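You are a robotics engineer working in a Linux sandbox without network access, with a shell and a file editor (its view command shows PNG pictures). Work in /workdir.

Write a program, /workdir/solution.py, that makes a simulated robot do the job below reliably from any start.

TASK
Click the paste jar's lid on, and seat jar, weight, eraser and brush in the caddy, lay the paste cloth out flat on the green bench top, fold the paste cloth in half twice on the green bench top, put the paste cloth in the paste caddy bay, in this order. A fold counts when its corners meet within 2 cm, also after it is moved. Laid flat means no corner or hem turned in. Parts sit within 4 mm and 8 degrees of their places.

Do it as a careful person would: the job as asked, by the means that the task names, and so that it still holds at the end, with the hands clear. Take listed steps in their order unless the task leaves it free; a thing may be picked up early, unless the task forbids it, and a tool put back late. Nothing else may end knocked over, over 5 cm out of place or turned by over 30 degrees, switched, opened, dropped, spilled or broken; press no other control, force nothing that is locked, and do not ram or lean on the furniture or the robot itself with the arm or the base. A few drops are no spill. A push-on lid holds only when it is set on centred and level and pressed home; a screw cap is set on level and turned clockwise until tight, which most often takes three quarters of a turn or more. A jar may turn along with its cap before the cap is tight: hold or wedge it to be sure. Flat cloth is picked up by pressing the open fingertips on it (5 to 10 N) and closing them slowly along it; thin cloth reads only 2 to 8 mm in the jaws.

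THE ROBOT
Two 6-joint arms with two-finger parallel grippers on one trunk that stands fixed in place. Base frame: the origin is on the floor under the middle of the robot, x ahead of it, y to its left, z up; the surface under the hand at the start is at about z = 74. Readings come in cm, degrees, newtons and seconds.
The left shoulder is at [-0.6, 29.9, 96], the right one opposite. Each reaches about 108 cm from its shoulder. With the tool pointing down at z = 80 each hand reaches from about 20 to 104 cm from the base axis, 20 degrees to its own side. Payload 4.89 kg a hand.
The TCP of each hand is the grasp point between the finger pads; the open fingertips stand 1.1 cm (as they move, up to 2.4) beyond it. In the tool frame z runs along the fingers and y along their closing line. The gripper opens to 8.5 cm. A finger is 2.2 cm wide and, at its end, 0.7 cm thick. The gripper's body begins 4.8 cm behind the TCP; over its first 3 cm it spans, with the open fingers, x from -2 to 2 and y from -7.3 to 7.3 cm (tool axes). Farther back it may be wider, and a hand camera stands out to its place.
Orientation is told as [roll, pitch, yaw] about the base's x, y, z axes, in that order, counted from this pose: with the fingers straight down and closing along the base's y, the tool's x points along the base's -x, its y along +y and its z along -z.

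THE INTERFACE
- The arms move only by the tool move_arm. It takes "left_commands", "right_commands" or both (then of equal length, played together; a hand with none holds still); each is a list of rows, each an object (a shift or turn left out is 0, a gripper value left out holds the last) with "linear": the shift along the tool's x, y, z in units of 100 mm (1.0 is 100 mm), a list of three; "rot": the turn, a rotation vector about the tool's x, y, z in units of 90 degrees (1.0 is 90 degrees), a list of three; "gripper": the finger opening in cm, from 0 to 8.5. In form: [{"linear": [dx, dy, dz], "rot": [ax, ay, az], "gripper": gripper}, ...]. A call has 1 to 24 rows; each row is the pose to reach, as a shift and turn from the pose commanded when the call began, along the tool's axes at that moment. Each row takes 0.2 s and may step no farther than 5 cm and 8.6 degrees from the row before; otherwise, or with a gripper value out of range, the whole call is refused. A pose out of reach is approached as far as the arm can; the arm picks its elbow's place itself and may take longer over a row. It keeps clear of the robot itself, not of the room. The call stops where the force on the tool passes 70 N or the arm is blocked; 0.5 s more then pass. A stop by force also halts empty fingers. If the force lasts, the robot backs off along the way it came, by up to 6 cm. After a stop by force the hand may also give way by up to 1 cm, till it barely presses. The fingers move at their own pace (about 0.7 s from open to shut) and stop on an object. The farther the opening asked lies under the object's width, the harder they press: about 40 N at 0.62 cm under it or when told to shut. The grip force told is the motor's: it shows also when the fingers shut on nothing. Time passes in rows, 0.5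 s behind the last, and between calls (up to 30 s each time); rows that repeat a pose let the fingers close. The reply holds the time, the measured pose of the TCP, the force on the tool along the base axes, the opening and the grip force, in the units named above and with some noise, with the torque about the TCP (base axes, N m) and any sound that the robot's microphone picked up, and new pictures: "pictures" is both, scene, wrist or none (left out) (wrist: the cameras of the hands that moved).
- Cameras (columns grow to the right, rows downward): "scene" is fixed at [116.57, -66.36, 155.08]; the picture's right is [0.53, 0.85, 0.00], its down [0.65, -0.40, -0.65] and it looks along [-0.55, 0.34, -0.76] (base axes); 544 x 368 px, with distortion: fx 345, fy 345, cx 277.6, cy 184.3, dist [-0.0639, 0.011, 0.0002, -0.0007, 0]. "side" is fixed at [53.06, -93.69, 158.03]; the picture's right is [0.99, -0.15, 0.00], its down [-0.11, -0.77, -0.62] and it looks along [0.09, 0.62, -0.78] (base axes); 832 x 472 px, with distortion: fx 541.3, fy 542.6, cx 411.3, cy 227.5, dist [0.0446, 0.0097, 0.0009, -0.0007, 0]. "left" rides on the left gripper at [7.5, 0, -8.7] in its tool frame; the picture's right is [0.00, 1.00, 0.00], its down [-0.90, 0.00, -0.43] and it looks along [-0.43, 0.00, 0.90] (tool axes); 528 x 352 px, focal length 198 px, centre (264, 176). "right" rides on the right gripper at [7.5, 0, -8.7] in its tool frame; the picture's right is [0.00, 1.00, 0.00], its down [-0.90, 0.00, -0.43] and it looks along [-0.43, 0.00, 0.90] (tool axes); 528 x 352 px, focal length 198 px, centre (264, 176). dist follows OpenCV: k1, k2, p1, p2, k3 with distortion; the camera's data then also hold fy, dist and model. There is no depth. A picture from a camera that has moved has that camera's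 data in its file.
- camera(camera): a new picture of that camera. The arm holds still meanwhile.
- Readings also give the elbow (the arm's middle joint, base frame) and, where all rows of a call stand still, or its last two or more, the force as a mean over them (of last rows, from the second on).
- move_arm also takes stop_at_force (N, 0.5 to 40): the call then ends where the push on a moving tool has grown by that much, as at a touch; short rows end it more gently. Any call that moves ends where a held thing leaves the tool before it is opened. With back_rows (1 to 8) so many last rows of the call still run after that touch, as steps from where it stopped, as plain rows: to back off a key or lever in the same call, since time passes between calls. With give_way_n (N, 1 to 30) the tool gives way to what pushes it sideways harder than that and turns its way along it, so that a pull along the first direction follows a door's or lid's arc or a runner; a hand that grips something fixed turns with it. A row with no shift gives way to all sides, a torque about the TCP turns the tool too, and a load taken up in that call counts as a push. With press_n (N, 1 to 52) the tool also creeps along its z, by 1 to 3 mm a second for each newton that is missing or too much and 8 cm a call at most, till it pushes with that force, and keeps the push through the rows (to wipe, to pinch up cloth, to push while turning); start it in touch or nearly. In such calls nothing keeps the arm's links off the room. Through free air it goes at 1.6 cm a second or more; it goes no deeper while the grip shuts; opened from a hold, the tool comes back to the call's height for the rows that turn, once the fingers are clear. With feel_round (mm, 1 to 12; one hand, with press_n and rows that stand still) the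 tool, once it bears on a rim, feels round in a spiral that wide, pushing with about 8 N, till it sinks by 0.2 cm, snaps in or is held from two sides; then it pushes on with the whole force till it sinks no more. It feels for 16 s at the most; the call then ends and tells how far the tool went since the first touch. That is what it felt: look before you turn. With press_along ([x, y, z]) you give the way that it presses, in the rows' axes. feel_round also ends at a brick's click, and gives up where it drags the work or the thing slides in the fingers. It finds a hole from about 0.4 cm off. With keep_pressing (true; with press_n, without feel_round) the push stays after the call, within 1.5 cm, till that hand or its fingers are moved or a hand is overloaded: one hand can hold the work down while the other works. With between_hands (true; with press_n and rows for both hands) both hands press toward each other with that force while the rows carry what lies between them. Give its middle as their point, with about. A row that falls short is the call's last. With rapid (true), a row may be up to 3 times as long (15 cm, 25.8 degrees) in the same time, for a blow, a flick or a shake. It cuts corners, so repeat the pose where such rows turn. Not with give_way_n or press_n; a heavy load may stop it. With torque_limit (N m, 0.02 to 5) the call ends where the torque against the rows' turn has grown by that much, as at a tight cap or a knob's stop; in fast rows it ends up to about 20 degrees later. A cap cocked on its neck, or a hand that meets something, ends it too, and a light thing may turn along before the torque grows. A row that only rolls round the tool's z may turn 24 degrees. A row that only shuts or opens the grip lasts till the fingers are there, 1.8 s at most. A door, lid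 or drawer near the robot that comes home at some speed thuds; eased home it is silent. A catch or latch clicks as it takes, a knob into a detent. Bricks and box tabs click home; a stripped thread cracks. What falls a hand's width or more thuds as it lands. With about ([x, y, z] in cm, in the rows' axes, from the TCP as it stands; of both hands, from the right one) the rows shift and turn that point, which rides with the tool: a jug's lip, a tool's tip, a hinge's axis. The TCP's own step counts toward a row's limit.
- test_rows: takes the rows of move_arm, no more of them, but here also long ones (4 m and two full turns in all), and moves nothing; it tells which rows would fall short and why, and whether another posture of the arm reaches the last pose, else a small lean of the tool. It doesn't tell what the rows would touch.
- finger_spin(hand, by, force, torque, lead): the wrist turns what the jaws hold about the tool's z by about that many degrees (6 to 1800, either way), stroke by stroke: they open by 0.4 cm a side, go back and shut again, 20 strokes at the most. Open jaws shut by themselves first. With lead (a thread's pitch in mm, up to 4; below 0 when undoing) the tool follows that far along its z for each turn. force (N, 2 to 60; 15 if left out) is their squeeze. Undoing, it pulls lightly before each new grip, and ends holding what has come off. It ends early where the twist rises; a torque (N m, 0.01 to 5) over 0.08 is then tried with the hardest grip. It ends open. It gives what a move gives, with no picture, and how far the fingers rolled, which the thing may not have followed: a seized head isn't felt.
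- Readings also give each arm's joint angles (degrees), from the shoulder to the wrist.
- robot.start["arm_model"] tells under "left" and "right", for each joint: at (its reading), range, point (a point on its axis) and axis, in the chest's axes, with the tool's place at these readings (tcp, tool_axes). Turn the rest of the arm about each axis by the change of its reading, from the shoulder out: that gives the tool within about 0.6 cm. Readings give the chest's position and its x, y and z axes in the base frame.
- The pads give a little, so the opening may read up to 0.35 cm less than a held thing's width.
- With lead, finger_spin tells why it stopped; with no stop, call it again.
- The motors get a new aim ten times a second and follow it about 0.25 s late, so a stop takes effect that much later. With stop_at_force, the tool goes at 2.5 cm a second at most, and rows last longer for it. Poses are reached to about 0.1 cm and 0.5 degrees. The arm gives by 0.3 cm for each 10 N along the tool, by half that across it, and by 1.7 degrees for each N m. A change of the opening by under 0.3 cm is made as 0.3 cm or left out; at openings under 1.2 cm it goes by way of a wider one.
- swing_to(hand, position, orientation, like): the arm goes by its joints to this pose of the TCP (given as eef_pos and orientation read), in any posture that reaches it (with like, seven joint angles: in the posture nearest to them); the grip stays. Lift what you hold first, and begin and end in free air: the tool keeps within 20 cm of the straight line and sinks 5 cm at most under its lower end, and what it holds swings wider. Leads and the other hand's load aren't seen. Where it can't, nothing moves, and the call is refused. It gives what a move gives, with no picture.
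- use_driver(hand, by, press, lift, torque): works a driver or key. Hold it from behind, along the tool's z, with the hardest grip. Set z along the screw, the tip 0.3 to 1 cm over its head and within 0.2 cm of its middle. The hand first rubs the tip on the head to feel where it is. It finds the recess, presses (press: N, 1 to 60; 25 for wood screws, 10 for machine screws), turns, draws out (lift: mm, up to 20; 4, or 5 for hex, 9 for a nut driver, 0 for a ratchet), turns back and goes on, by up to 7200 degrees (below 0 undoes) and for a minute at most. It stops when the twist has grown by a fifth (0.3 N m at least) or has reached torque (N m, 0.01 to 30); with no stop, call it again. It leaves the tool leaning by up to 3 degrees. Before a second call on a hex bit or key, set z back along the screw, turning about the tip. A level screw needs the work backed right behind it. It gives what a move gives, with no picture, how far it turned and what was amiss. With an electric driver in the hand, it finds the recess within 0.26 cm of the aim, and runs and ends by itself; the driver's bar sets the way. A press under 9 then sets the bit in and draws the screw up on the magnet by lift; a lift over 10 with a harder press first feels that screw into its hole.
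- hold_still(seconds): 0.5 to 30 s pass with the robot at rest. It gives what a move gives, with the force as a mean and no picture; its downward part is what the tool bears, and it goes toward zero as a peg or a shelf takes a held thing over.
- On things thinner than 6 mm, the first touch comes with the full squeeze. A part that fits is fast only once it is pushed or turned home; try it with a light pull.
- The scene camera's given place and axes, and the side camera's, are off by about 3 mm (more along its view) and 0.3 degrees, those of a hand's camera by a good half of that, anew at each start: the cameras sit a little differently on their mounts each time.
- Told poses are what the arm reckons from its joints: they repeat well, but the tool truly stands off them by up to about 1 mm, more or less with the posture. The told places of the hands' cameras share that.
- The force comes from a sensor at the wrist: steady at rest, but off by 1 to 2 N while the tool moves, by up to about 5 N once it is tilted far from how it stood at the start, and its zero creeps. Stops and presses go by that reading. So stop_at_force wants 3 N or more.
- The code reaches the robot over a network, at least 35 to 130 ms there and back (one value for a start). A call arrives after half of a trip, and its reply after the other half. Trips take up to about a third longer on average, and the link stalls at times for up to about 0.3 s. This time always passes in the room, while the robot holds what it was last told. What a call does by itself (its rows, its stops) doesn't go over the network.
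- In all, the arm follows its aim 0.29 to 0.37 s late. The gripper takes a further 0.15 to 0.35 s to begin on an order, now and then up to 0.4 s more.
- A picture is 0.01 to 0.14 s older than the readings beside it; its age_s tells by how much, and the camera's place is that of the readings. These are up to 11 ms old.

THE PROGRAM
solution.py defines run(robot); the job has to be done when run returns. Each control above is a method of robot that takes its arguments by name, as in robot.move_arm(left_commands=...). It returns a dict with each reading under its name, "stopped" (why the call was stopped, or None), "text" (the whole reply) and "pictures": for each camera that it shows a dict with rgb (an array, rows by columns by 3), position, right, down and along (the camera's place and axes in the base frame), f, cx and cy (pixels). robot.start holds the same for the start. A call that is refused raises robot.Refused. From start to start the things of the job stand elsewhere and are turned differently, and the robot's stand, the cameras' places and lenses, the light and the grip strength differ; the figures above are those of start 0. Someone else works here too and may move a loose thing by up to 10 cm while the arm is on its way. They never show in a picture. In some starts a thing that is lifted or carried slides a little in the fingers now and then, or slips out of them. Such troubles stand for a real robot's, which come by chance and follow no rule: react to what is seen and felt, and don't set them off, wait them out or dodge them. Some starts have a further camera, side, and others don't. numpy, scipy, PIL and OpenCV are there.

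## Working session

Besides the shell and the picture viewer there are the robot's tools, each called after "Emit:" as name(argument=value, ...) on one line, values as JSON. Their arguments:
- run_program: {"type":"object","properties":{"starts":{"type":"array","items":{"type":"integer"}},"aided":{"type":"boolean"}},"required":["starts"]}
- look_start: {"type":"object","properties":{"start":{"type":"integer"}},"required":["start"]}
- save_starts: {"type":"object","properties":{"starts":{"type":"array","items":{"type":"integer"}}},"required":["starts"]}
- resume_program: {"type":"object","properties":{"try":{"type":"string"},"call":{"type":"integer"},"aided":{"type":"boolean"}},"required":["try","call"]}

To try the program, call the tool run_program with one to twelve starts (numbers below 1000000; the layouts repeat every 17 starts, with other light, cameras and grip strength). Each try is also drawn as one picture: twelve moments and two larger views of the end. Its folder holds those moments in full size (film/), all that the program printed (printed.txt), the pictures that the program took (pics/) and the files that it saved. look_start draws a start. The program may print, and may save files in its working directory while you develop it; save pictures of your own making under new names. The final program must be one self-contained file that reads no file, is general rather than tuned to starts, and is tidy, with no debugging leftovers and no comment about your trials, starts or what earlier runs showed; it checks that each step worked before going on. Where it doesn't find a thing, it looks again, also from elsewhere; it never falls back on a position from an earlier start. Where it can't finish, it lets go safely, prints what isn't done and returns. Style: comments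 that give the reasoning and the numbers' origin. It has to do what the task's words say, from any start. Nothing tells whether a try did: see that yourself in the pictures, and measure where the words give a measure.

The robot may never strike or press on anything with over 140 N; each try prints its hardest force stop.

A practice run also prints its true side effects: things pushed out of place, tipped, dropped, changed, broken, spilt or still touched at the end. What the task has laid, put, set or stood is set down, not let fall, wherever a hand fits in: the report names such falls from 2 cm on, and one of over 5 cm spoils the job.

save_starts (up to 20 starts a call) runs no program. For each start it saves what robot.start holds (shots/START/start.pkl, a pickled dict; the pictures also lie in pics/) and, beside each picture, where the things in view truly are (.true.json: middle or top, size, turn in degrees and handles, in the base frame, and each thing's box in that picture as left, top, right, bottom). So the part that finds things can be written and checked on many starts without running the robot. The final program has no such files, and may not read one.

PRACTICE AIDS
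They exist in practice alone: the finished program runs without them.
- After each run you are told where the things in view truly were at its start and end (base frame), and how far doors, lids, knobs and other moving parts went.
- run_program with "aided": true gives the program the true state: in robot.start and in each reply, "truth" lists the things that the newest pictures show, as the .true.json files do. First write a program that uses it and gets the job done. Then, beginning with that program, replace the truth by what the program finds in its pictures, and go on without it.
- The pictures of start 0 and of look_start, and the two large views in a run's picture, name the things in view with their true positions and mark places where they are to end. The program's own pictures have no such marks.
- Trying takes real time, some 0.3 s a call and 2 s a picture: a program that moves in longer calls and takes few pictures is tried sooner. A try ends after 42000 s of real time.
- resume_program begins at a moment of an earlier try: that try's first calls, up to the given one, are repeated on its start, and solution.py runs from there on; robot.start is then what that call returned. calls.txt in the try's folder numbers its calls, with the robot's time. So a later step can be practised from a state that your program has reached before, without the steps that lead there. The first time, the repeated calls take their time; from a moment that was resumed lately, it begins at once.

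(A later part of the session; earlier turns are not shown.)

```bash
cd /workdir; cat dev/src/c_view.py dev/src/c_fit.py dev/src/d_things.py
```

```text
# ---------------------------------------------------------------- pictures

BENCH = 74.0    # height of the bench top, from the interface


def project(shot, points):
    """Pixel columns and rows of points, with OpenCV's lens model where the camera has one."""
    d = np.asarray(points, float) - shot["position"]
    depth = np.maximum(d @ shot["along"], 1e-3)
    x, y = d @ shot["right"] / depth, d @ shot["down"] / depth
    if shot.get("dist") is not None:
        k1, k2, p1, p2, k3 = shot["dist"]
        r = np.minimum(x * x + y * y, 4)
        gain = 1 + r * (k1 + r * (k2 + r * k3))
        x, y = (x * gain + 2 * p1 * x * y + p2 * (r + 2 * x * x),
                y * gain + 2 * p2 * x * y + p1 * (r + 2 * y * y))
    return np.stack([shot["f"] * x + shot["cx"], shot.get("fy", shot["f"]) * y + shot["cy"]], -1)


def on_level(shot, pixels, z):
    """Where the rays through these pixels of a hand's camera meet the level z."""
    x, y = np.moveaxis((pixels - np.array([shot["cx"], shot["cy"]])) / shot["f"], -1, 0)
    rays = shot["along"] + x[..., None] * shot["right"] + y[..., None] * shot["down"]
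    return shot["position"][:2] + rays[..., :2] * (z - shot["position"][2]) / np.minimum(rays[..., 2:], -1e-3)


def sample(image, pixels):
    rows = np.moveaxis(pixels[..., ::-1] - 0.5, -1, 0)
    return np.stack([ndimage.map_coordinates(image[..., c], rows, float, 1, "nearest")
                     for c in range(image.shape[2])], -1)


class Plan:
    """A picture redrawn as a map of the level plane z, within a box of the working frame."""

    def __init__(self, shot, low, high, z=BENCH, scale=5, rows=1000):
        self.low, self.scale = np.array(low, float), scale
        self.x, self.y = np.meshgrid(*[np.arange(a, b, 1 / scale) for a, b in zip(low, high)], indexing="ij")
        pixels = project(shot, np.stack([self.x, self.y, np.full_like(self.x, z)], -1))
        self.seen = np.all((pixels > 1) & (pixels < [shot["rgb"].shape[1] - 1, min(rows, len(shot["rgb"]) - 1)]), -1)
        self.rgb = sample(shot["rgb"], pixels) + 1

    def outline(self, mask):
        rings = cv2.findContours(mask.astype(np.uint8), cv2.RETR_EXTERNAL, cv2.CHAIN_APPROX_NONE)[0]
        return max(rings, key=cv2.contourArea)[:, 0, ::-1] / self.scale + self.low


def tints(rgb):
    """Redness, blueness and brightness as logarithms, so that dim and bright light look alike."""
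    log = np.log(rgb)
    return log[..., 0] - log[..., 1], log[..., 2] - log[..., 1], log[..., 1]


def tints_off_bench(rgb, seen=True):
    """The tints less the bench's own, which takes out the camera's colour cast. The bench is
    the greenest thing in view."""
    red, blue, light = tints(ndimage.gaussian_filter(rgb, (0.8, 0.8, 0)))
    seen = np.broadcast_to(seen, red.shape)
    lit = seen & (light > np.percentile(light[seen], 90) - 0.7)
    green = red + blue
    bench = lit & (red < np.percentile(red[lit & (green < np.percentile(green[lit], 60))], 10) + 0.06)
    return [t - np.median(t[bench]) for t in (red, blue, light)]


def largest(mask):
    labels, count = ndimage.label(mask)
    return ndimage.binary_fill_holes(labels == 1 + np.argmax(np.bincount(labels.ravel(), minlength=2)[1:]))


def cloth_mask(plan, in_tray=False):
    """The cloth is yellow, or burnt out to white in sunlight. Sure patches of cloth and of
    other things are grown until they meet at the sharpest edge between them. Beyond the bench's
    edge only light patches count, as the floor may be brown; in the tray white isn't sure, as
    that burns out too."""
    red, blue, light = tints_off_bench(plan.rgb, plan.seen)
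    yellow = (red > 0.1) & (blue < -0.2 - 1.6 * np.maximum(red - 0.27, 0)) & (light > np.where(plan.x < 0.5, -0.7, -1.4))
    smooth = ndimage.gaussian_filter(plan.rgb, (1, 1, 0))
    burnt = np.all(smooth[..., :2] > 0.955 * np.percentile(smooth[plan.seen], 99.5, 0)[:2], -1) & (red > 0.07)
    like = (yellow | burnt & (blue < 0.12)) & plan.seen
    core = ndimage.binary_erosion(like & yellow if in_tray else like, iterations=3)
    core = ndimage.binary_fill_holes(core & largest(ndimage.binary_dilation(core, iterations=6)))
    if core.sum() < 4 * plan.scale ** 2:
        return core & False
    seeds = core + 2 * ~ndimage.binary_dilation(like, iterations=3) * ~core
    seeds[~ndimage.binary_dilation(core, iterations=3 * plan.scale)] = 2
    colours = np.clip(128 + np.stack([500 * red, 150 * blue, 100 * light], -1) - [60, 0, 0], 0, 255)
    grown = cv2.watershed(colours.astype(np.uint8), seeds.astype(np.int32))
    return largest(ndimage.binary_opening(grown != 2) & ndimage.binary_dilation(grown == 1))


def corners_of(outline, arm=4.5):
    """Places where an outline turns like a corner of the cloth: two straight hems at a right
    angle. Each comes as (flaw, point, bearing of the diagonal), the likeliest first."""
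    way = np.append(0, np.cumsum(np.linalg.norm(np.diff(outline, axis=0), axis=1)))
    ring = np.stack([np.interp(np.arange(0, way[-1], 0.25), way, c) for c in outline.T], -1)
    steps, found = np.arange(3, round(4 * arm)), []
    for k, point in enumerate(ring):
        hems = [ring.take(k + way * steps, 0, mode="wrap") for way in (1, -1)]
        fits = [np.linalg.svd(hem - hem.mean(0), full_matrices=False) for hem in hems]
        a, b = (fit[2][0] * np.sign(fit[2][0] @ (hem[-1] - hem[0])) for fit, hem in zip(fits, hems))
        angle = wrap(bearing(b) - bearing(a))
        if 55 < abs(angle) < 125:
            corner = hems[0].mean(0) + a * np.linalg.solve(np.stack([a, -b], 1), hems[1].mean(0) - hems[0].mean(0))[0]
            inside = cv2.pointPolygonTest(np.float32(ring), tuple(corner + 2 * (a + b)), False) > 0
            flaw = sum(fit[1][1] for fit in fits) + abs(abs(angle) - 90) / 25 + norm(corner - point)
            found += [(flaw, corner, bearing(a + b))] * inside
    best = []
    for corner in sorted(found, key=lambda corner: corner[0]):
        best += [corner] * all(norm(corner[1] - other[1]) > 3 for other in best)
    return best


# ---------------------------------------------------------------- fitting shapes to pictures

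FINGER_ROW = 195    # in a hand's picture the fingertips begin just below this row


def line(a, b, z, foot=False, step=0.5):
    """Edge points as rows of x, y, z, the edge's direction, and whether it is at the foot."""
    a, b = np.array(a, float), np.array(b, float)
    count = max(3, round(norm(b - a) / step))
    return np.array([[*(a + (b - a) * (k + 1) / (count + 1)), z, *(b - a) / norm(b - a), foot] for k in range(count)])


def box(x, y, z, foot=False, step=0.5):
    corners = [(x[0], y[0]), (x[1], y[0]), (x[1], y[1]), (x[0], y[1])]
    return np.concatenate([line(a, b, z, foot, step) for a, b in zip(corners, corners[1:] + corners[:1])])


def ring(radius, z, foot=False, centre=(0, 0)):
    return np.array([[*(centre + radius * unit(a)), z, *unit(a + 90), foot] for a in range(0, 360, 10)])


def placed(shape, pose):
    """The points of a shape whose origin is at pose: x, y, z and its turn about the vertical."""
    return shape[:, :3] @ spin(pose[3]).T + pose[:3]


def remounted(shot, error):
    """A picture's camera, shifted and turned along its own axes by six numbers (cm, degrees)."""
    axes = np.array([shot["right"], shot["down"], shot["along"]])
    right, down, along = Rotation.from_rotvec(error[3:], degrees=True).as_matrix().T @ axes
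    return {**shot, "position": shot["position"] + error[:3] @ axes, "right": right, "down": down, "along": along}


class Edges:
    """The colour edges of a picture. Hue counts more than light, which shadows change too."""

    def __init__(self, shot, blur=0.9, rows=FINGER_ROW):
        self.shot, self.rows = shot, min(rows, len(shot["rgb"]) - 3)
        red, blue, light = tints(shot["rgb"].astype(np.float32) + 40)
        smooth = cv2.GaussianBlur(np.dstack([light, 2 * red, 2 * blue]), (0, 0), blur)
        self.slopes = [np.float32(blur * slope) for slope in np.gradient(smooth, axis=(1, 0))]

    def visible(self, shape, pose):
        """The part of a shape that the picture can show, and the edges' normals in it."""
        points, along = placed(shape, pose), np.pad(turned(shape[:, 3:5], pose[3]), ((0, 0), (0, 1)))
        pixels = project(self.shot, points)
        facing = np.cross(self.shot["position"] - points, along)[:, 2] > 0
        keep = (facing | (shape[:, 5] == 0)) & np.all(
            (pixels > 3) & (pixels < [self.shot["rgb"].shape[1] - 3, self.rows]), 1)
        way = project(self.shot, points[keep] + 0.01 * along[keep]) - pixels[keep]
        return shape[keep], way[:, ::-1] * [1, -1] / np.linalg.norm(way, axis=1, keepdims=True)

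    def strength(self, pixels, normals):
        """How sharply the colour changes across an edge at these pixels, and not along it."""
        at_pixels = np.float32(pixels - 0.5)
        du, dv = (cv2.remap(slope, at_pixels, None, cv2.INTER_LINEAR) for slope in self.slopes)
        u, v = normals[:, :1], normals[:, 1:]
        across, along = np.linalg.norm(du * u + dv * v, axis=-1), np.linalg.norm(dv * u - du * v, axis=-1)
        return np.maximum(across - 0.6 * along, 0)

    def search(self, shape, pose, reach, swing, step):
        """The pose, within reach (cm) and swing (degrees), at which most edges are met."""
        size = np.linalg.norm(shape[:, :2], axis=1).mean()
        line_of = np.linspace(-reach, reach, 2 * round(reach / step) + 1)
        shifts = np.array([[x, y, 0] for x in line_of for y in line_of])
        best = 0.0, np.array(pose, float)
        for turn in np.linspace(-swing, swing, 2 * round(np.radians(swing) * size / step) + 1):
            trial = pose + np.array([0, 0, 0, turn])
            part, normals = self.visible(shape, trial)
            if len(part) > 12:
                found = self.strength(project(self.shot, placed(part, trial) + shifts[:, None]), normals)
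                scores = (found / (found + 0.07)).mean(1)
                if scores.max() > best[0]:
                    best = scores.max(), trial + [*shifts[scores.argmax()], 0]
        return best[1]

    def matches(self, shape, pose, reach):
        """Pairs points of the shape with the sharpest edge within reach (pixels) across them."""
        part, normals = self.visible(shape, pose)
        if len(part) == 0:
            return part, normals, normals, np.zeros(0)
        steps = np.arange(-reach, reach + 0.01, 0.25)
        pixels = project(self.shot, placed(part, pose))
        found = ndimage.gaussian_filter1d(self.strength(pixels + steps[:, None, None] * normals, normals), 1.5, 0, mode="nearest")
        peak, every = found.argmax(0), np.arange(len(part))
        inner = np.clip(peak, 1, len(steps) - 2)
        before, top, after = (found[inner + k, every] for k in (-1, 0, 1))
        offset = steps[inner] + 0.125 * np.clip((after - before) / (2 * top - before - after + 1e-9), -2, 2)
        return part, normals, pixels + offset[:, None] * normals, (peak == inner) * top / (top + 0.02)


def adjust(pairs, shots, pose, leeway, width):
    """Robust least squares over paired edge points. The unknowns are the pose and the camera's
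    error (see remounted), each held to its first value within its leeway."""
    start = values = np.array([*pose, *np.zeros(6)])
    weights = np.concatenate([pair[3] for pair in pairs])

    def misses(v):
        return np.concatenate([((project(remounted(shot, v[4:]), placed(part, v[:4])) - target) * normals).sum(1)
                               for shot, (part, normals, target, _) in zip(shots, pairs)])

    for width in (3 * width, width):
        # Pixels along one edge err alike, so each counts as known to 1.5 pixels only.
        trust = weights / np.hypot(1, misses(values) / width) / 1.5
        values = least_squares(lambda v: np.append(trust * misses(v), (v - start) / leeway),
                               values, x_scale=leeway, max_nfev=4).x
    found = (np.abs(misses(values)) < 1) & (weights > 0.4)
    return values[:4], found.sum() / max(len(found), 20), values[4:]


def settle(edges, shape, pose, swing, rise=0):
    """Draws a pose that is right to about two pixels onto the edges."""
    leeway = np.array([1, 1, rise, swing, *np.zeros(6)]) + 1e-4
    for width in (3, 2, 1.5):
        pose, share, _ = adjust([edges.matches(shape, pose, width)], [edges.shot], pose, leeway, 0.3 * width)
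    return pose, share


def fit(shot, shape, pose, reach, swing=0, rise=0, rows=FINGER_ROW):
    """The pose of a shape near a guess, and the share of its edges that bear it out. It may lie
    within reach (cm) aside, swing (degrees) turned and rise (cm) higher or lower. The search
    steps by three pixels on a blurred picture, then by one."""
    pixel = norm(shot["position"] - pose[:3]) / shot["f"]
    size = np.linalg.norm(shape[:, :2], axis=1).mean()
    coarse, sharp, fits = Edges(shot, 2.2, rows), Edges(shot, 0.9, rows), []
    for lift in np.linspace(-rise, rise, 2 * round(rise / 0.4) + 1):
        found = coarse.search(shape, pose + np.array([0, 0, lift, 0]), reach, swing, 3 * pixel)
        found = sharp.search(shape, found, 5 * pixel, min(swing, np.degrees(3 * pixel / size)), pixel)
        fits.append(settle(sharp, shape, found, swing, rise))
    return max(fits, key=lambda found: found[1])


def calibrate(shots, shape, pose):
    """A hand camera's error, from pictures of one shape taken with the wrist rolled differently.
    The leeways are the interface's figures for how differently a camera sits."""
    poses = [fit(shot, shape, pose, 1.5, 3, 0.8)[0] for shot in shots]
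    error = np.zeros(6)
    for width in (2, 2, 1.5):
        pairs = [Edges(remounted(shot, error)).matches(shape, seen, width) for shot, seen in zip(shots, poses)]
        pose, share, error = adjust(pairs, shots, pose, np.array([2, 2, 1e-4, 5, 0.2, 0.2, 0.4, 0.2, 0.2, 0.2]), 0.6)
        poses = [pose] * len(shots)
    return pose, share, error
# ---------------------------------------------------------------- the things

# All sizes are measured from close pictures. The caddy's origin is the middle of its bay;
# its pockets lie in a row on the bay's right, and the brush's forks beyond them.
CADDY = np.concatenate([
    box((-10.6, 10.6), (-10.4, 10.4), 2.8), box((-10, 10), (-9.8, 9.8), 2.8),
    box((-10.6, 10.6), (-20.7, 10.4), 0, foot=True, step=1),
    *[line(a, b, z) for z, y0, y1 in ((2.0, -17.5, -10.4), (0.8, -20.7, -17.5))
      for a, b in (((-10.6, y1), (-10.6, y0)), ((-10.6, y0), (10.6, y0)), ((10.6, y0), (10.6, y1)))],
    ring(2.6, 2.0, centre=(6.8, -13.97)), ring(2.08, 2.0, centre=(-7.16, -13.97)),
    box((-1.84, 1.3), (-16.05, -11.89), 2.0)])
TRAY = np.concatenate([box((-10, 10), (-11.3, 11.3), 1.8), box((-9.7, 9.7), (-11, 11), 1.8),
                       box((-10, 10), (-11.3, 11.3), 0, foot=True, step=1)])


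def find_caddy(shot):
    """The caddy's pose and the share of its edges found. A wooden oblong of its size with
    other colours around it is a first guess; the edges decide."""
    ahead = on_level(shot, np.array([shot["cx"], shot["cy"]]), BENCH).round()
    plan = Plan(shot, ahead - 80, ahead + 80, BENCH + 1.5, 1)
    red, blue, _ = tints_off_bench(plan.rgb, plan.seen)
    wood = np.float32(plan.seen & (red > 0.5 * np.percentile(red[plan.seen], 97)) & (blue > -0.35))
    grid, guesses = np.moveaxis(np.mgrid[-24:25, -24:25], 0, -1), []
    for turn in range(-90, 90, 4):
        outside = (np.abs(turned(grid, -turn)) - [10.6, 15.55]).max(-1)
        body, rim = outside < 0, (outside > 1) & (outside < 4)
        scores = cv2.filter2D(wood, -1, body / body.sum() - rim / rim.sum(), borderType=cv2.BORDER_CONSTANT)
        middle = plan.low + np.unravel_index(scores.argmax(), scores.shape)
        guesses.append((scores.max(), [*middle + turned([0, 5.15], turn), BENCH, turn]))
    guesses.sort(key=lambda guess: -guess[0])
    return max((fit(shot, CADDY, np.array(guess), 2.5, 4, rows=1000) for _, guess in guesses[:8:2]),
               key=lambda found: found[1])


def front_edge(shots, low, high, rows=1000):
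    """The x at y = 0 and the turn of the bench's front edge, sought within a box: going inward,
    the picture turns green and light there. Medians pass over whatever hides a part of it."""
    points = []
    for shot in shots:
        plan = Plan(shot, low, high, BENCH, 10, rows)
        red, _, light = tints(ndimage.gaussian_filter(plan.rgb, (2, 5, 0)))
        step = ndimage.gaussian_filter1d(light - 3 * red, 3, 0, order=1)
        step[~ndimage.binary_erosion(plan.seen, iterations=8)] = 0
        points += [(plan.x[column.argmax(), 0], y) for y, column in zip(plan.y[0, ::5], step.T[::5]) if column.max() > 0.01]
    if len(points) < 40:
        raise Trouble("the bench's front edge is not to be seen")
    slope, x = siegelslopes(*np.transpose(points))
    return x, -np.degrees(np.arctan(slope))


@dataclass
class Part:
    name: str
    shape: np.ndarray       # its edges, turned as it lies in the caddy, the origin at its foot
    height: float
    colour: Callable        # of its top, from the tints relative to the bench
    width: float = 0        # between the jaws
    tips: float = 0         # height of the fingertips over its foot, clear of the pocket's rim
    seat: tuple = ()        # where its foot belongs in the caddy
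    turns: tuple = ()       # the turns at which it looks the same; none if it is round


def is_blue(red, blue, light):
    return (blue > 0.3) & (red < 0.25)


LID = Part("lid", np.concatenate([ring(2.6, 1.15), ring(2.6, 0, foot=True)]), 1.2, is_blue, 5.2, 0.2)
OPEN_JAR = Part("jar", np.concatenate([ring(2.4, 4.8), ring(2.5, 0.1, foot=True)]), 4.8,
                lambda red, blue, light: (abs(red - 0.24) < 0.15) & (abs(blue - 0.1) < 0.2) & (light > -0.2))
JAR = Part("jar", np.concatenate([ring(2.6, 5.25), ring(2.5, 0.1, foot=True)]), 5.3, is_blue,
           5.2, 3.1, (6.8, -13.97, 0.8))
WEIGHT = Part("weight", np.concatenate([ring(2, 2.3), ring(1.05, 4.3)[::2], ring(2, 0.05, foot=True)]), 4.3,
              lambda red, blue, light: (blue < -0.3) & (red > 0.2), 4.0, 1.4, (-7.16, -13.97, 0.8))
ERASER = Part("eraser", np.concatenate([box((-1.5, 1.5), (-2, 2), z, z < 1, 0.3) for z in (2.75, 0.05)]), 2.8,
              lambda red, blue, light: (red > 0.1) & (blue > -0.03) & (light > -0.8),
              4.0, 1.5, (-0.27, -13.97, 0.8), (0, 180))
# The red handle reaches from -8.5 to 3 cm; ferrule and bristles point toward the jar.
BRUSH = Part("brush", np.concatenate([*[line((-8.5, y), (3, y), 0.65) for y in (-0.7, 0.7)],
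                                      *[line((x, -0.6), (x, 0.6), 0.8, step=0.15) for x in (-8.5, 3, 5.5, 8.5)]]),
             1.3, lambda red, blue, light: (red > 0.45) & (blue > -0.08) & (light < red - 0.55), 
             1.5, 0.2, (0, -19.1, 2.2), (0,))


FOUND = 0.4     # a part with clear bench all round scores about 0.8


class Sight:
    """A hand's picture, sorted by colour into the green bench and the things on it."""

    def __init__(self, shot):
        self.shot = shot
        self.tints = tints_off_bench(shot["rgb"][:FINGER_ROW] + 1.0)
        self.things = (self.tints[0] > 0.12) | (np.abs(self.tints[1]) > 0.25)

    def outline_of(self, part, pose):
        return cv2.convexHull(np.int32(project(self.shot, placed(part.shape, pose)).clip(-500, 1000)))

    def body(self, part, pose):
        return cv2.fillConvexPoly(np.zeros(self.things.shape, np.uint8), self.outline_of(part, pose), 1)

    def shows(self, part, pose):
        """Whether the part's colour fills a good share of its outline at this pose."""
        body = self.body(part, pose) > 0
        return body.any() and part.colour(*self.tints)[body].mean() > 0.3

    def match(self, part, pose):
        """Shifts the part's outline by up to 2 cm to where it is filled with a thing of the right
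        colour and has bench around it. Returns a score from 0 to 1 and the pose."""
        body = self.body(part, pose)
        if body.sum() < 0.9 * cv2.contourArea(self.outline_of(part, pose)) or not body.any():
            return 0, pose
        rim = cv2.dilate(body, np.ones((9, 9), np.uint8)) - body
        left, top, width, height = cv2.boundingRect(rim | body)
        reach = round(2 * self.shot["f"] / norm(self.shot["position"] - pose[:3]))

        def mean(image, mask):
            window = np.pad(image, reach, "edge")[top:top + height + 2 * reach, left:left + width + 2 * reach]
            mask = np.float32(mask[top:top + height, left:left + width])
            return cv2.matchTemplate(np.float32(window), mask / mask.sum(), cv2.TM_CCORR)

        scores = (mean(self.things, body) ** 2 - mean(self.things, rim)) * np.minimum(
            mean(part.colour(*self.tints), body) / 0.45, 1)
        middle = pose[:3] + [0, 0, part.height / 2]
        shift = np.array(np.unravel_index(scores.argmax(), scores.shape)[::-1]) - reach
        moved = on_level(self.shot, project(self.shot, middle) + shift, middle[2])
        return scores.max(), np.array([*moved, *pose[2:]])

    def guesses(self, part):
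        """Poses that would explain the patches of a part's colour on the bench's front half."""
        labels, _ = ndimage.label(ndimage.binary_erosion(part.colour(*self.tints)))
        for label in np.flatnonzero(np.bincount(labels.ravel())[1:] > 15) + 1:
            spot = on_level(self.shot, np.argwhere(labels == label)[:, ::-1] + 0.5, BENCH + 0.7 * part.height)
            spread, ways = np.linalg.eigh(np.cov(spot.T))
            centre, way = spot.mean(0), ways[:, 1]
            if spread[1] > 25 or not (-1 < centre[0] < 40 and -70 < centre[1] < 20):
                continue
            if part is BRUSH:
                yield from (np.array([*(centre + 2.75 * way), BENCH, bearing(way)]) for way in (way, -way))
            else:
                yield from (np.array([*centre, BENCH, turn]) for turn in (range(0, 180, 10) if part.turns else [0]))

    def find(self, part, near=None):
        """A score from 0 to 1 and the pose, fitted to the edges, of a part on the bench."""
        matches = [self.match(part, guess) for guess in (self.guesses(part) if near is None else [near])]
        score, pose = max(matches, key=lambda match: match[0], default=(0, None))
        if score < FOUND:
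            return score, pose
        return score, settle(Edges(self.shot), part.shape, self.match(part, pose)[1], 10 if part.turns else 0)[0]

    def clutter(self, part, pose):
        """Places within 10 cm of a part where something else is on the bench."""
        others = ndimage.binary_opening(self.things) & (cv2.dilate(self.body(part, pose), np.ones((9, 9), np.uint8)) == 0)
        places = on_level(self.shot, np.argwhere(others)[::3, ::-1] + 0.5, BENCH + 1.5)
        return places[(np.linalg.norm(places - pose[:2], axis=1) < 10) & (places[:, 0] > 1.5)]
```

```bash
cd /workdir; cat dev/src/d_parts.py dev/src/x_dev.py dev/src/f_run.py
```

```text
# ---------------------------------------------------------------- the parts

CARRY = 87      # TCP height at which the foot of the held jar passes over all that stands about


@dataclass
class Hold:
    """How a part sits in the jaws."""
    part: Part
    yaw: float      # of the tool, from the part's own turn
    lean: float     # about the closing line, and kept throughout so that the part stays upright
    width: float
    turn: float     # how the part is to be turned at its goal

    def on(self, pose):
        """The tool's pose for a pose of the part. The pads' point 0.6 cm behind the tips is on the
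        part's axis, and their lower corner, 1.1 cm aside, is at the height part.tips."""
        yaw = pose[3] + self.yaw
        axes = tool(yaw, self.lean * unit(yaw))
        height = self.part.tips + 1.1 * abs(axes[2, 0]) - 0.6 * axes[2, 2]
        return pose[:3] + [0, 0, height] - (tip_length(self.width) - 0.6) * axes[:, 2], axes

    def finger_room(self, pose, clutter):
        """The least distance from the opened fingers, 2.5 cm out with their links, to clutter."""
        off = np.abs(turned(clutter - pose[:2], -pose[3] - self.yaw)) - [1.1, self.width / 2 + 2.5]
        return np.linalg.norm(np.maximum(off, 0), axis=1).min(initial=9)


class PartsWork:
    """Closing the jar and seating the parts, with the hand whose shoulder is nearer."""

    def __init__(self, rig, caddy):
        self.rig, self.caddy = rig, caddy
        self.hand = rig.nearer(self.seat_of(JAR))
        self.held = None        # the hold on the part in the jaws
        self.origin = None      # where on the bench that part was found

    def seat_of(self, part):
        return np.array([*placed(np.array([part.seat]), self.caddy)[0], self.caddy[3]])

    def look(self, pose, distance, axes=None):
        return self.rig.look(self.hand, pose[:3] + [0, 0, 1.5], distance, axes, None if self.held else 8.5)

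    # -- finding

    def seek(self, part):
        """Looks along the bench's front, then from over the part until two looks agree."""
        self.rig.tag='seek_'+part.name  #D
        for yaw in (0, 50, -50):
            views = (Sight(self.look(np.array([12, y, BENCH]), 36, tool(yaw))).find(part) for y in (-8, -36))
            score, pose = max(views, key=lambda view: view[0])
            for _ in range(3):
                if score < FOUND:
                    break
                self.rig.tag='over_'+part.name  #D
                before, sight = pose, Sight(self.look(pose, 28))
                score, pose = sight.find(part)
                if score >= FOUND and norm(pose[:2] - before[:2]) < 1.2:
                    return pose, sight
            log('seek again',part.name,round(score,2))  #D
        raise Trouble(f"the {part.name} was not found")

    def measure(self, part, pose, axes):
        """A last, close look, with the tool turned as it will be at the part: what error the
        camera has left is then the same at the part and at its goal."""
        self.rig.tag='close_'+part.name  #D
        score, seen = Sight(self.look(pose, 27 if part is BRUSH else 20, axes)).find(part, pose)
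        self.rig.err(part.name,seen,score)  #D
        if score < FOUND or norm(seen[:2] - pose[:2]) > 1:
            raise Trouble(f"the {part.name} has been moved")
        return seen

    def measure_caddy(self, part, axes):
        self.rig.tag='caddy_'+part.name  #D
        for _ in range(3):
            pose, share = fit(self.look(self.seat_of(part), 21, axes), CADDY, self.caddy, 1.2, 3)
            self.rig.err('caddy',pose,share)  #D
            if share > 0.5:
                self.caddy = pose
                return
            self.caddy = find_caddy(self.look(self.caddy, 45))[0]
        raise Trouble("the caddy was not found again")

    # -- handling

    def choose_hold(self, part, pose, goal, clutter):
        """The hold with the least lean that reaches both places, given room for the fingers. The
        eraser may be taken by its narrow sides too, though that is tight between its neighbours."""
        rig, hand, options = self.rig, self.hand, []
        grips = [(yaw, part.width, 0) for yaw in range(0, 360, 180 if part.turns else 15)]
        grips += [(yaw, 3.0, 12) for yaw in (90, 270) if part is ERASER]
        for yaw, width, cost in grips:
            for turn in part.turns or [rig.outward(hand, goal) - goal[3] - yaw]:
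                for lean in range(-30, 31, 3):
                    hold = Hold(part, yaw, lean, width, turn)
                    ends = [hold.on(pose + [0, 0, 4, 0]), hold.on(goal + [0, 0, 4, turn])]
                    rolls = [abs(rig.roll(hand, *end)) for end in ends]
                    if max(rolls) < 168 and all(rig.stretch(hand, *end) < rig.SPAN for end in ends):
                        options.append((cost + abs(lean) + 0.03 * sum(rolls) + 4 * rig.window_excess(hand, *ends[0])
                                        + 25 * max(0, 1 - hold.finger_room(pose, clutter)), hold))
        if not options:
            raise Trouble(f"the {part.name} is out of reach")
        return min(options, key=lambda option: option[0])[1]

    def over(self, hold, pose, by):
        """Goes across at the carrying height, and down to a little over a pose of the part."""
        point, axes = hold.on(pose)
        self.rig.go(self.hand, *[self.rig.within_reach(self.hand, at(p, CARRY), a) for p, a in (self.rig.pose(self.hand), (point, axes))],
                    (point + [0, 0, max(by, 4)], axes), (point + [0, 0, by], axes),
                    grip=None if self.held else hold.width + 1.6)

    def take(self, hold, pose):
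        rig, hand, part = self.rig, self.hand, hold.part
        self.over(hold, pose, part.height - part.tips + 0.7)
        rig.go(hand, hold.on(pose), step=1.5, stop_at_force=8)
        if norm(rig.pose(hand)[0] - hold.on(pose)[0]) > 0.4:
            raise Trouble(f"something is in the way at the {part.name}")
        rig.grip(hand, 0)
        log('took',part.name,rig.width(hand),'hold',round(hold.yaw+pose[3]),hold.lean,round(hold.turn))  #D
        if abs(rig.width(hand) - hold.width) > 0.45:
            raise Trouble(f"the {part.name} was missed")
        self.held = hold
        rig.shift(hand, [0, 0, 4], step=2)

    def pick(self, part, goal):
        pose, sight = self.seek(part)
        hold = self.choose_hold(part, pose, goal, sight.clutter(part, pose))
        self.origin = self.measure(part, pose, hold.on(pose)[1])
        self.take(hold, self.origin)
        return hold

    def lower(self, hold, goal, play=0.5, tries=8):
        """Lowers the part till it bears, and tells whether it is within play of the goal's height.
        The pockets leave under 1 mm, so it may land on a rim: the torque then shows on which
        side, and it is tried 1 mm to the other. Sliding it there would drag the caddy along."""
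        rig, hand = self.rig, self.hand
        point, axes = hold.on(goal)
        to_foot = goal[:3] - point
        self.over(hold, goal, 1.7)
        for _ in range(tries):
            free = rig.load(hand)
            rig.go(hand, (point - [0, 0, 0.6], axes), step=0.3, stop_at_force=4)
            rig.press(hand, 7)
            high = rig.pose(hand)[0][2] - point[2]
            force, torque = rig.load(hand) - free
            torque -= np.cross(to_foot, force)
            side = np.array([-torque[1], torque[0]])
            log('  touch',round(high,2),force.round(1),(side/max(force[2],1)).round(1),rig.offset(hold.part.name))  #D
            if high < play:
                return high > -0.7
            point[:2] -= 0.1 * side / max(norm(side), 1e-6)
            rig.go(hand, (rig.pose(hand)[0] + [0, 0, 0.5], axes), (point + [0, 0, high + 0.5], axes))
        return False

    def release(self):
        """Opens by no more than the neighbours in the caddy allow, and goes straight up."""
        rig, hand = self.rig, self.hand
        rig.grip(hand, min(8.5, max(rig.width(hand), self.held.width if self.held else 0) + 0.9))
        self.held = None
        rig.rise(hand, 5)

    def put_back(self):
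        """Sets down, by touch, whatever is still held where it was taken from."""
        if self.held and self.rig.width(self.hand) > 0.5:
            self.over(self.held, self.origin, 2.5)
            self.rig.go(self.hand, self.held.on(self.origin - [0, 0, 1, 0]), step=0.4, stop_at_force=4)
        self.release()

    # -- the steps

    def close_jar(self):
        """The lid is home when it snaps. The pads slip on it at about 35 N, so a stiffer one gets
        its last push from the shut fingertips. 4.05 cm is its lower rim's height on the jar."""
        rig, hand, snaps = self.rig, self.hand, self.rig.snaps
        jar = self.seek(OPEN_JAR)[0]
        hold = self.pick(LID, jar + [0, 0, 4.05, 0])
        for _ in range(3):
            jar = self.measure(OPEN_JAR, jar, hold.on(jar + [0, 0, 0, hold.turn])[1])
            goal = jar + [0, 0, 4.05, hold.turn]
            self.lower(hold, goal, 0.55, 5)
            rig.press(hand, 30, 4)
            log('  pressed',round(rig.pose(hand)[0][2]-hold.on(goal)[0][2],2),rig.snaps-snaps)  #D
            self.release()
            if rig.snaps == snaps:
                axes = hold.on(goal)[1]
                rig.go(hand, (at(jar, BENCH + JAR.height + 1) - tip_length(0) * axes[:, 2], axes), grip=0)
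                rig.shift(hand, [0, 0, -1.5], step=0.4, stop_at_force=4)
                rig.press(hand, 50, 6)
                rig.st(hand,'  pushed')  #D
                rig.rise(hand, 5)
            if rig.snaps > snaps:
                return
            self.take(hold, goal)
        raise Trouble("the lid does not snap on")

    def seat(self, part):
        hold = self.pick(part, self.seat_of(part))
        for _ in range(3):
            self.measure_caddy(part, hold.on(self.seat_of(part) + [0, 0, 0, hold.turn])[1])
            goal = self.seat_of(part) + [0, 0, 0, hold.turn]
            if not self.lower(hold, goal):
                break
            self.release()
            self.rig.tag='set_'+part.name  #D
            shot = self.look(goal, 27, hold.on(goal)[1])
            log('SET',part.name,self.rig.offset(part.name))  #D
            if not Sight(shot).shows(part, goal):
                break
            # The pockets fix the other parts' places, but the brush can lie anywhere along its forks.
            seen = fit(shot, part.shape, goal, 2)[0] if part is BRUSH else goal
            if part is BRUSH: self.rig.err('brush',seen,0)  #D
            if norm(seen[:2] - goal[:2]) < 0.25:
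                return
            self.take(hold, seen)
        raise Trouble(f"the {part.name} did not go into its place")


import glob,os,re,pickle,json,time
np.set_printoptions(legacy='1.25',suppress=True)
LOG=open('log.txt','w')
def log(*a): print(*a,file=LOG,flush=True)
def startno():
    m=re.search(r'start(\d+)',os.getcwd()); return int(m.group(1)) if m else None
NAMES={'lid':'jar lid','jar':'paste jar','weight':'brass weight','eraser':'eraser','brush':'paste brush','caddy':'paste caddy bay','tray':'drip tray'}
class Dev(Rig):
    """logs only: nothing of the truth reaches the program"""
    def __init__(s,robot):
        super().__init__(robot); s.truth={}; s.n=0; s.tag='v'; s.ncall=0; s.tr(robot.start); s.t0=time.time()
    def tr(s,o):
        for t in o.get('truth') or []: s.truth[t['name']]=t
    def call(s,c,**a):
        o=super().call(c,**a); s.tr(o); s.ncall+=1
        if o.get('stopped') and 'stop_at_force' not in a: log('  STOP',o['time'],o['stopped'][:100])
        for l in o.get('text','').split('\n'):
            if 'short' in l or 'heard' in l: log('  NOTE',o['time'],l[:170])
        return o
    def where(s,n):
        t=s.truth.get(NAMES[n])
        return None if t is None else np.array([*s.local(t.get('centre',t.get('top'))),t['yaw']+90-bearing(s.axes[:,0])])
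    def err(s,n,pose,q):
        w=s.where(n)
        log('saw',n,'q%.2f'%q,*([] if w is None else [(pose-w)[:2].round(2),round(wrap(pose[3]-w[3],180),1) if n in('caddy','tray','eraser','brush') else '']))
    def offset(s,n):
        w,c=s.where(n),s.where('caddy'); P={'jar':JAR,'weight':WEIGHT,'eraser':ERASER,'brush':BRUSH}.get(n)
        if w is None or c is None: return ''
        if P is None: return (w-s.where('jar'))[:3].round(1)
        return '%s z%s tilt%s'%((turned(w[:2]-c[:2],-c[3])-P.seat[:2]).round(2),s.truth[NAMES[n]]['foot_top_z'][0],s.truth[NAMES[n]]['tilt'])
    def frame_err(s):
        t=s.truth.get('green bench top')
        if t: log('frame',(s.local(t['top'])[:2]-[40,-49.1]).round(2),round(wrap(t['yaw']+90-bearing(s.axes[:,0])),2),s.shoulder('left')[:2].round(),s.shoulder('right')[:2].round())
    def corners(s): return s.local(s.truth['paste cloth']['own_corners'])
    def picture(s,c):
        p=dict(super().picture(c)); s.n+=1; q=dict(p); q['truth']=json.loads(json.dumps(s.truth)); q['frame']=(s.origin,bearing(s.axes[:,0])); q['hand']=(c,s.pose(c),s.width(c)) if c in OTHER else None
        if 'paste cloth' in s.truth: q['corners']=s.corners(); q['open']=s.truth['paste cloth']['lies_open']
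        pickle.dump(q,open('p%03d_%s.pkl'%(s.n,s.tag),'wb')); return p
    def cam(s,c,tag):
        old,s.tag=s.tag,tag; p=s.picture(c); s.tag=old; return p
    def note(s,tag): s.cam('right',tag); s.cl(tag)
    def st(s,h,tag=''):
        l=s.last; p,R=s.pose(h); y,le=yaw_and_lean(R); log(tag,'t',l['time'],h,p.round(1),round(y),le.round(),'F',l[h+'_contact_force'],'w',l[h+'_grip_width'])
    def cl(s,tag=''):
        if 'paste cloth' not in s.truth: return log(tag)
        log(tag,'|',str((s.corners()-[0,0,74]).round(1).tolist()).replace(', ',' '),s.truth['paste cloth']['lies_open'],round(s.truth['paste cloth']['top_z']-74,1))
    def report(s,tag):
        if 'paste cloth' not in s.truth: return log(tag)
        C=s.corners(); c=C[:,:2].mean(0); log(tag,'|',round(max(norm(p-q) for p in C for q in C),1),c.round(1),str((C-at(c,74)).round(1).tolist()).replace(', ',' '),s.truth['paste cloth']['lies_open'])
    def finish(s): s.cam('scene','end'); log('END',s.last['time'],'calls',s.ncall,'real',round(time.time()-s.t0))


# ---------------------------------------------------------------- the job

def survey(rig):
    """Finds the caddy and sets the working frame: x runs inward from the bench's front edge, y
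    to the left from the bay's middle. Returns the caddy's pose in it."""
    for camera in [c for c in ("scene", "side", "left", "right") if c in rig.robot.start["pictures"]]:
        caddy, share = find_caddy(rig.picture(camera))
        if share > 0.55:
            rig.reframe(caddy, caddy[3])
            x, turn = front_edge([rig.picture(camera)], (-45, -60), (-15, 10))
            rig.reframe([x, 0], turn)
            return np.array([-x, 0, BENCH, -turn])
    raise Trouble("the caddy was not found")


def calibrate_hands(rig, parts):
    """The hands' cameras sit up to 3 mm off, more than the pockets allow. The caddy's known shape
    shows their errors; the edge is then measured again from close by."""
    rig.tag='cal'  #D
    target = parts.seat_of(ERASER)[:3] + [0, 0, 1]
    for hand in dict.fromkeys(["right", parts.hand]):
        rig.park(OTHER[hand])
        shots = [rig.look(hand, target, 21, tool(rig.outward(hand, target) + roll)) for roll in (-70, 0, 70)]
        caddy, share, error = calibrate(shots, CADDY, parts.caddy)
        rig.err('caddy',caddy,share); log('cam',hand,error.round(2))  #D
        if share > 0.65:
            parts.caddy, rig.camera_errors[hand] = caddy, error
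    rig.tag='edge'  #D
    shots = [rig.look(parts.hand, at([6, y], BENCH), 30, tool(0)) for y in (-15, -50)]
    x, turn = front_edge(shots, (-3, -75), (3, 10), FINGER_ROW)
    rig.reframe([x, 0], turn)
    parts.caddy = np.array([*turned(parts.caddy[:2] - [x, 0], -turn), BENCH, parts.caddy[3] - turn])
    rig.frame_err()  #D


def persist(step, tidy, tries=4):
    """Does a step; when it goes wrong, tidies up and starts it afresh."""
    for left in reversed(range(tries)):
        try:
            return step()
        except Trouble as trouble:
            log('TROUBLE',trouble)  #D
            tidy()
            if not left:
                raise


def run(robot):
    rig = Rig(robot)
    rig = Dev(robot)  #D
    to_do = ["click the lid on", "seat the jar", "seat the weight", "seat the eraser", "seat the brush",
             "lay the cloth out, fold it twice and put it in the bay", "put the tray back"]
    try:
        parts, cloth = PartsWork(rig, survey(rig)), ClothWork(rig)
        calibrate_hands(rig, parts)
        persist(parts.close_jar, parts.put_back)
        to_do.pop(0)
        for part in (JAR, WEIGHT, ERASER, BRUSH):
            persist(lambda: parts.seat(part), parts.put_back)
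            to_do.pop(0)
        try:
            persist(lambda: cloth.make_room(parts.caddy), cloth.put_down, 2)
            persist(cloth.fold_and_stow, cloth.put_down)
            to_do.pop(0)
        finally:
            cloth.return_tray()
            to_do.pop()
        for hand in OTHER:
            rig.park(hand)
    except (Trouble, robot.Refused) as trouble:
        log('ABORT',trouble)  #D
        print(f"Stopped, as {trouble}. Not done: {'; '.join(to_do)}.")
    except Exception:  #D
        import traceback; log(traceback.format_exc())  #D
    rig.finish()  #D
```

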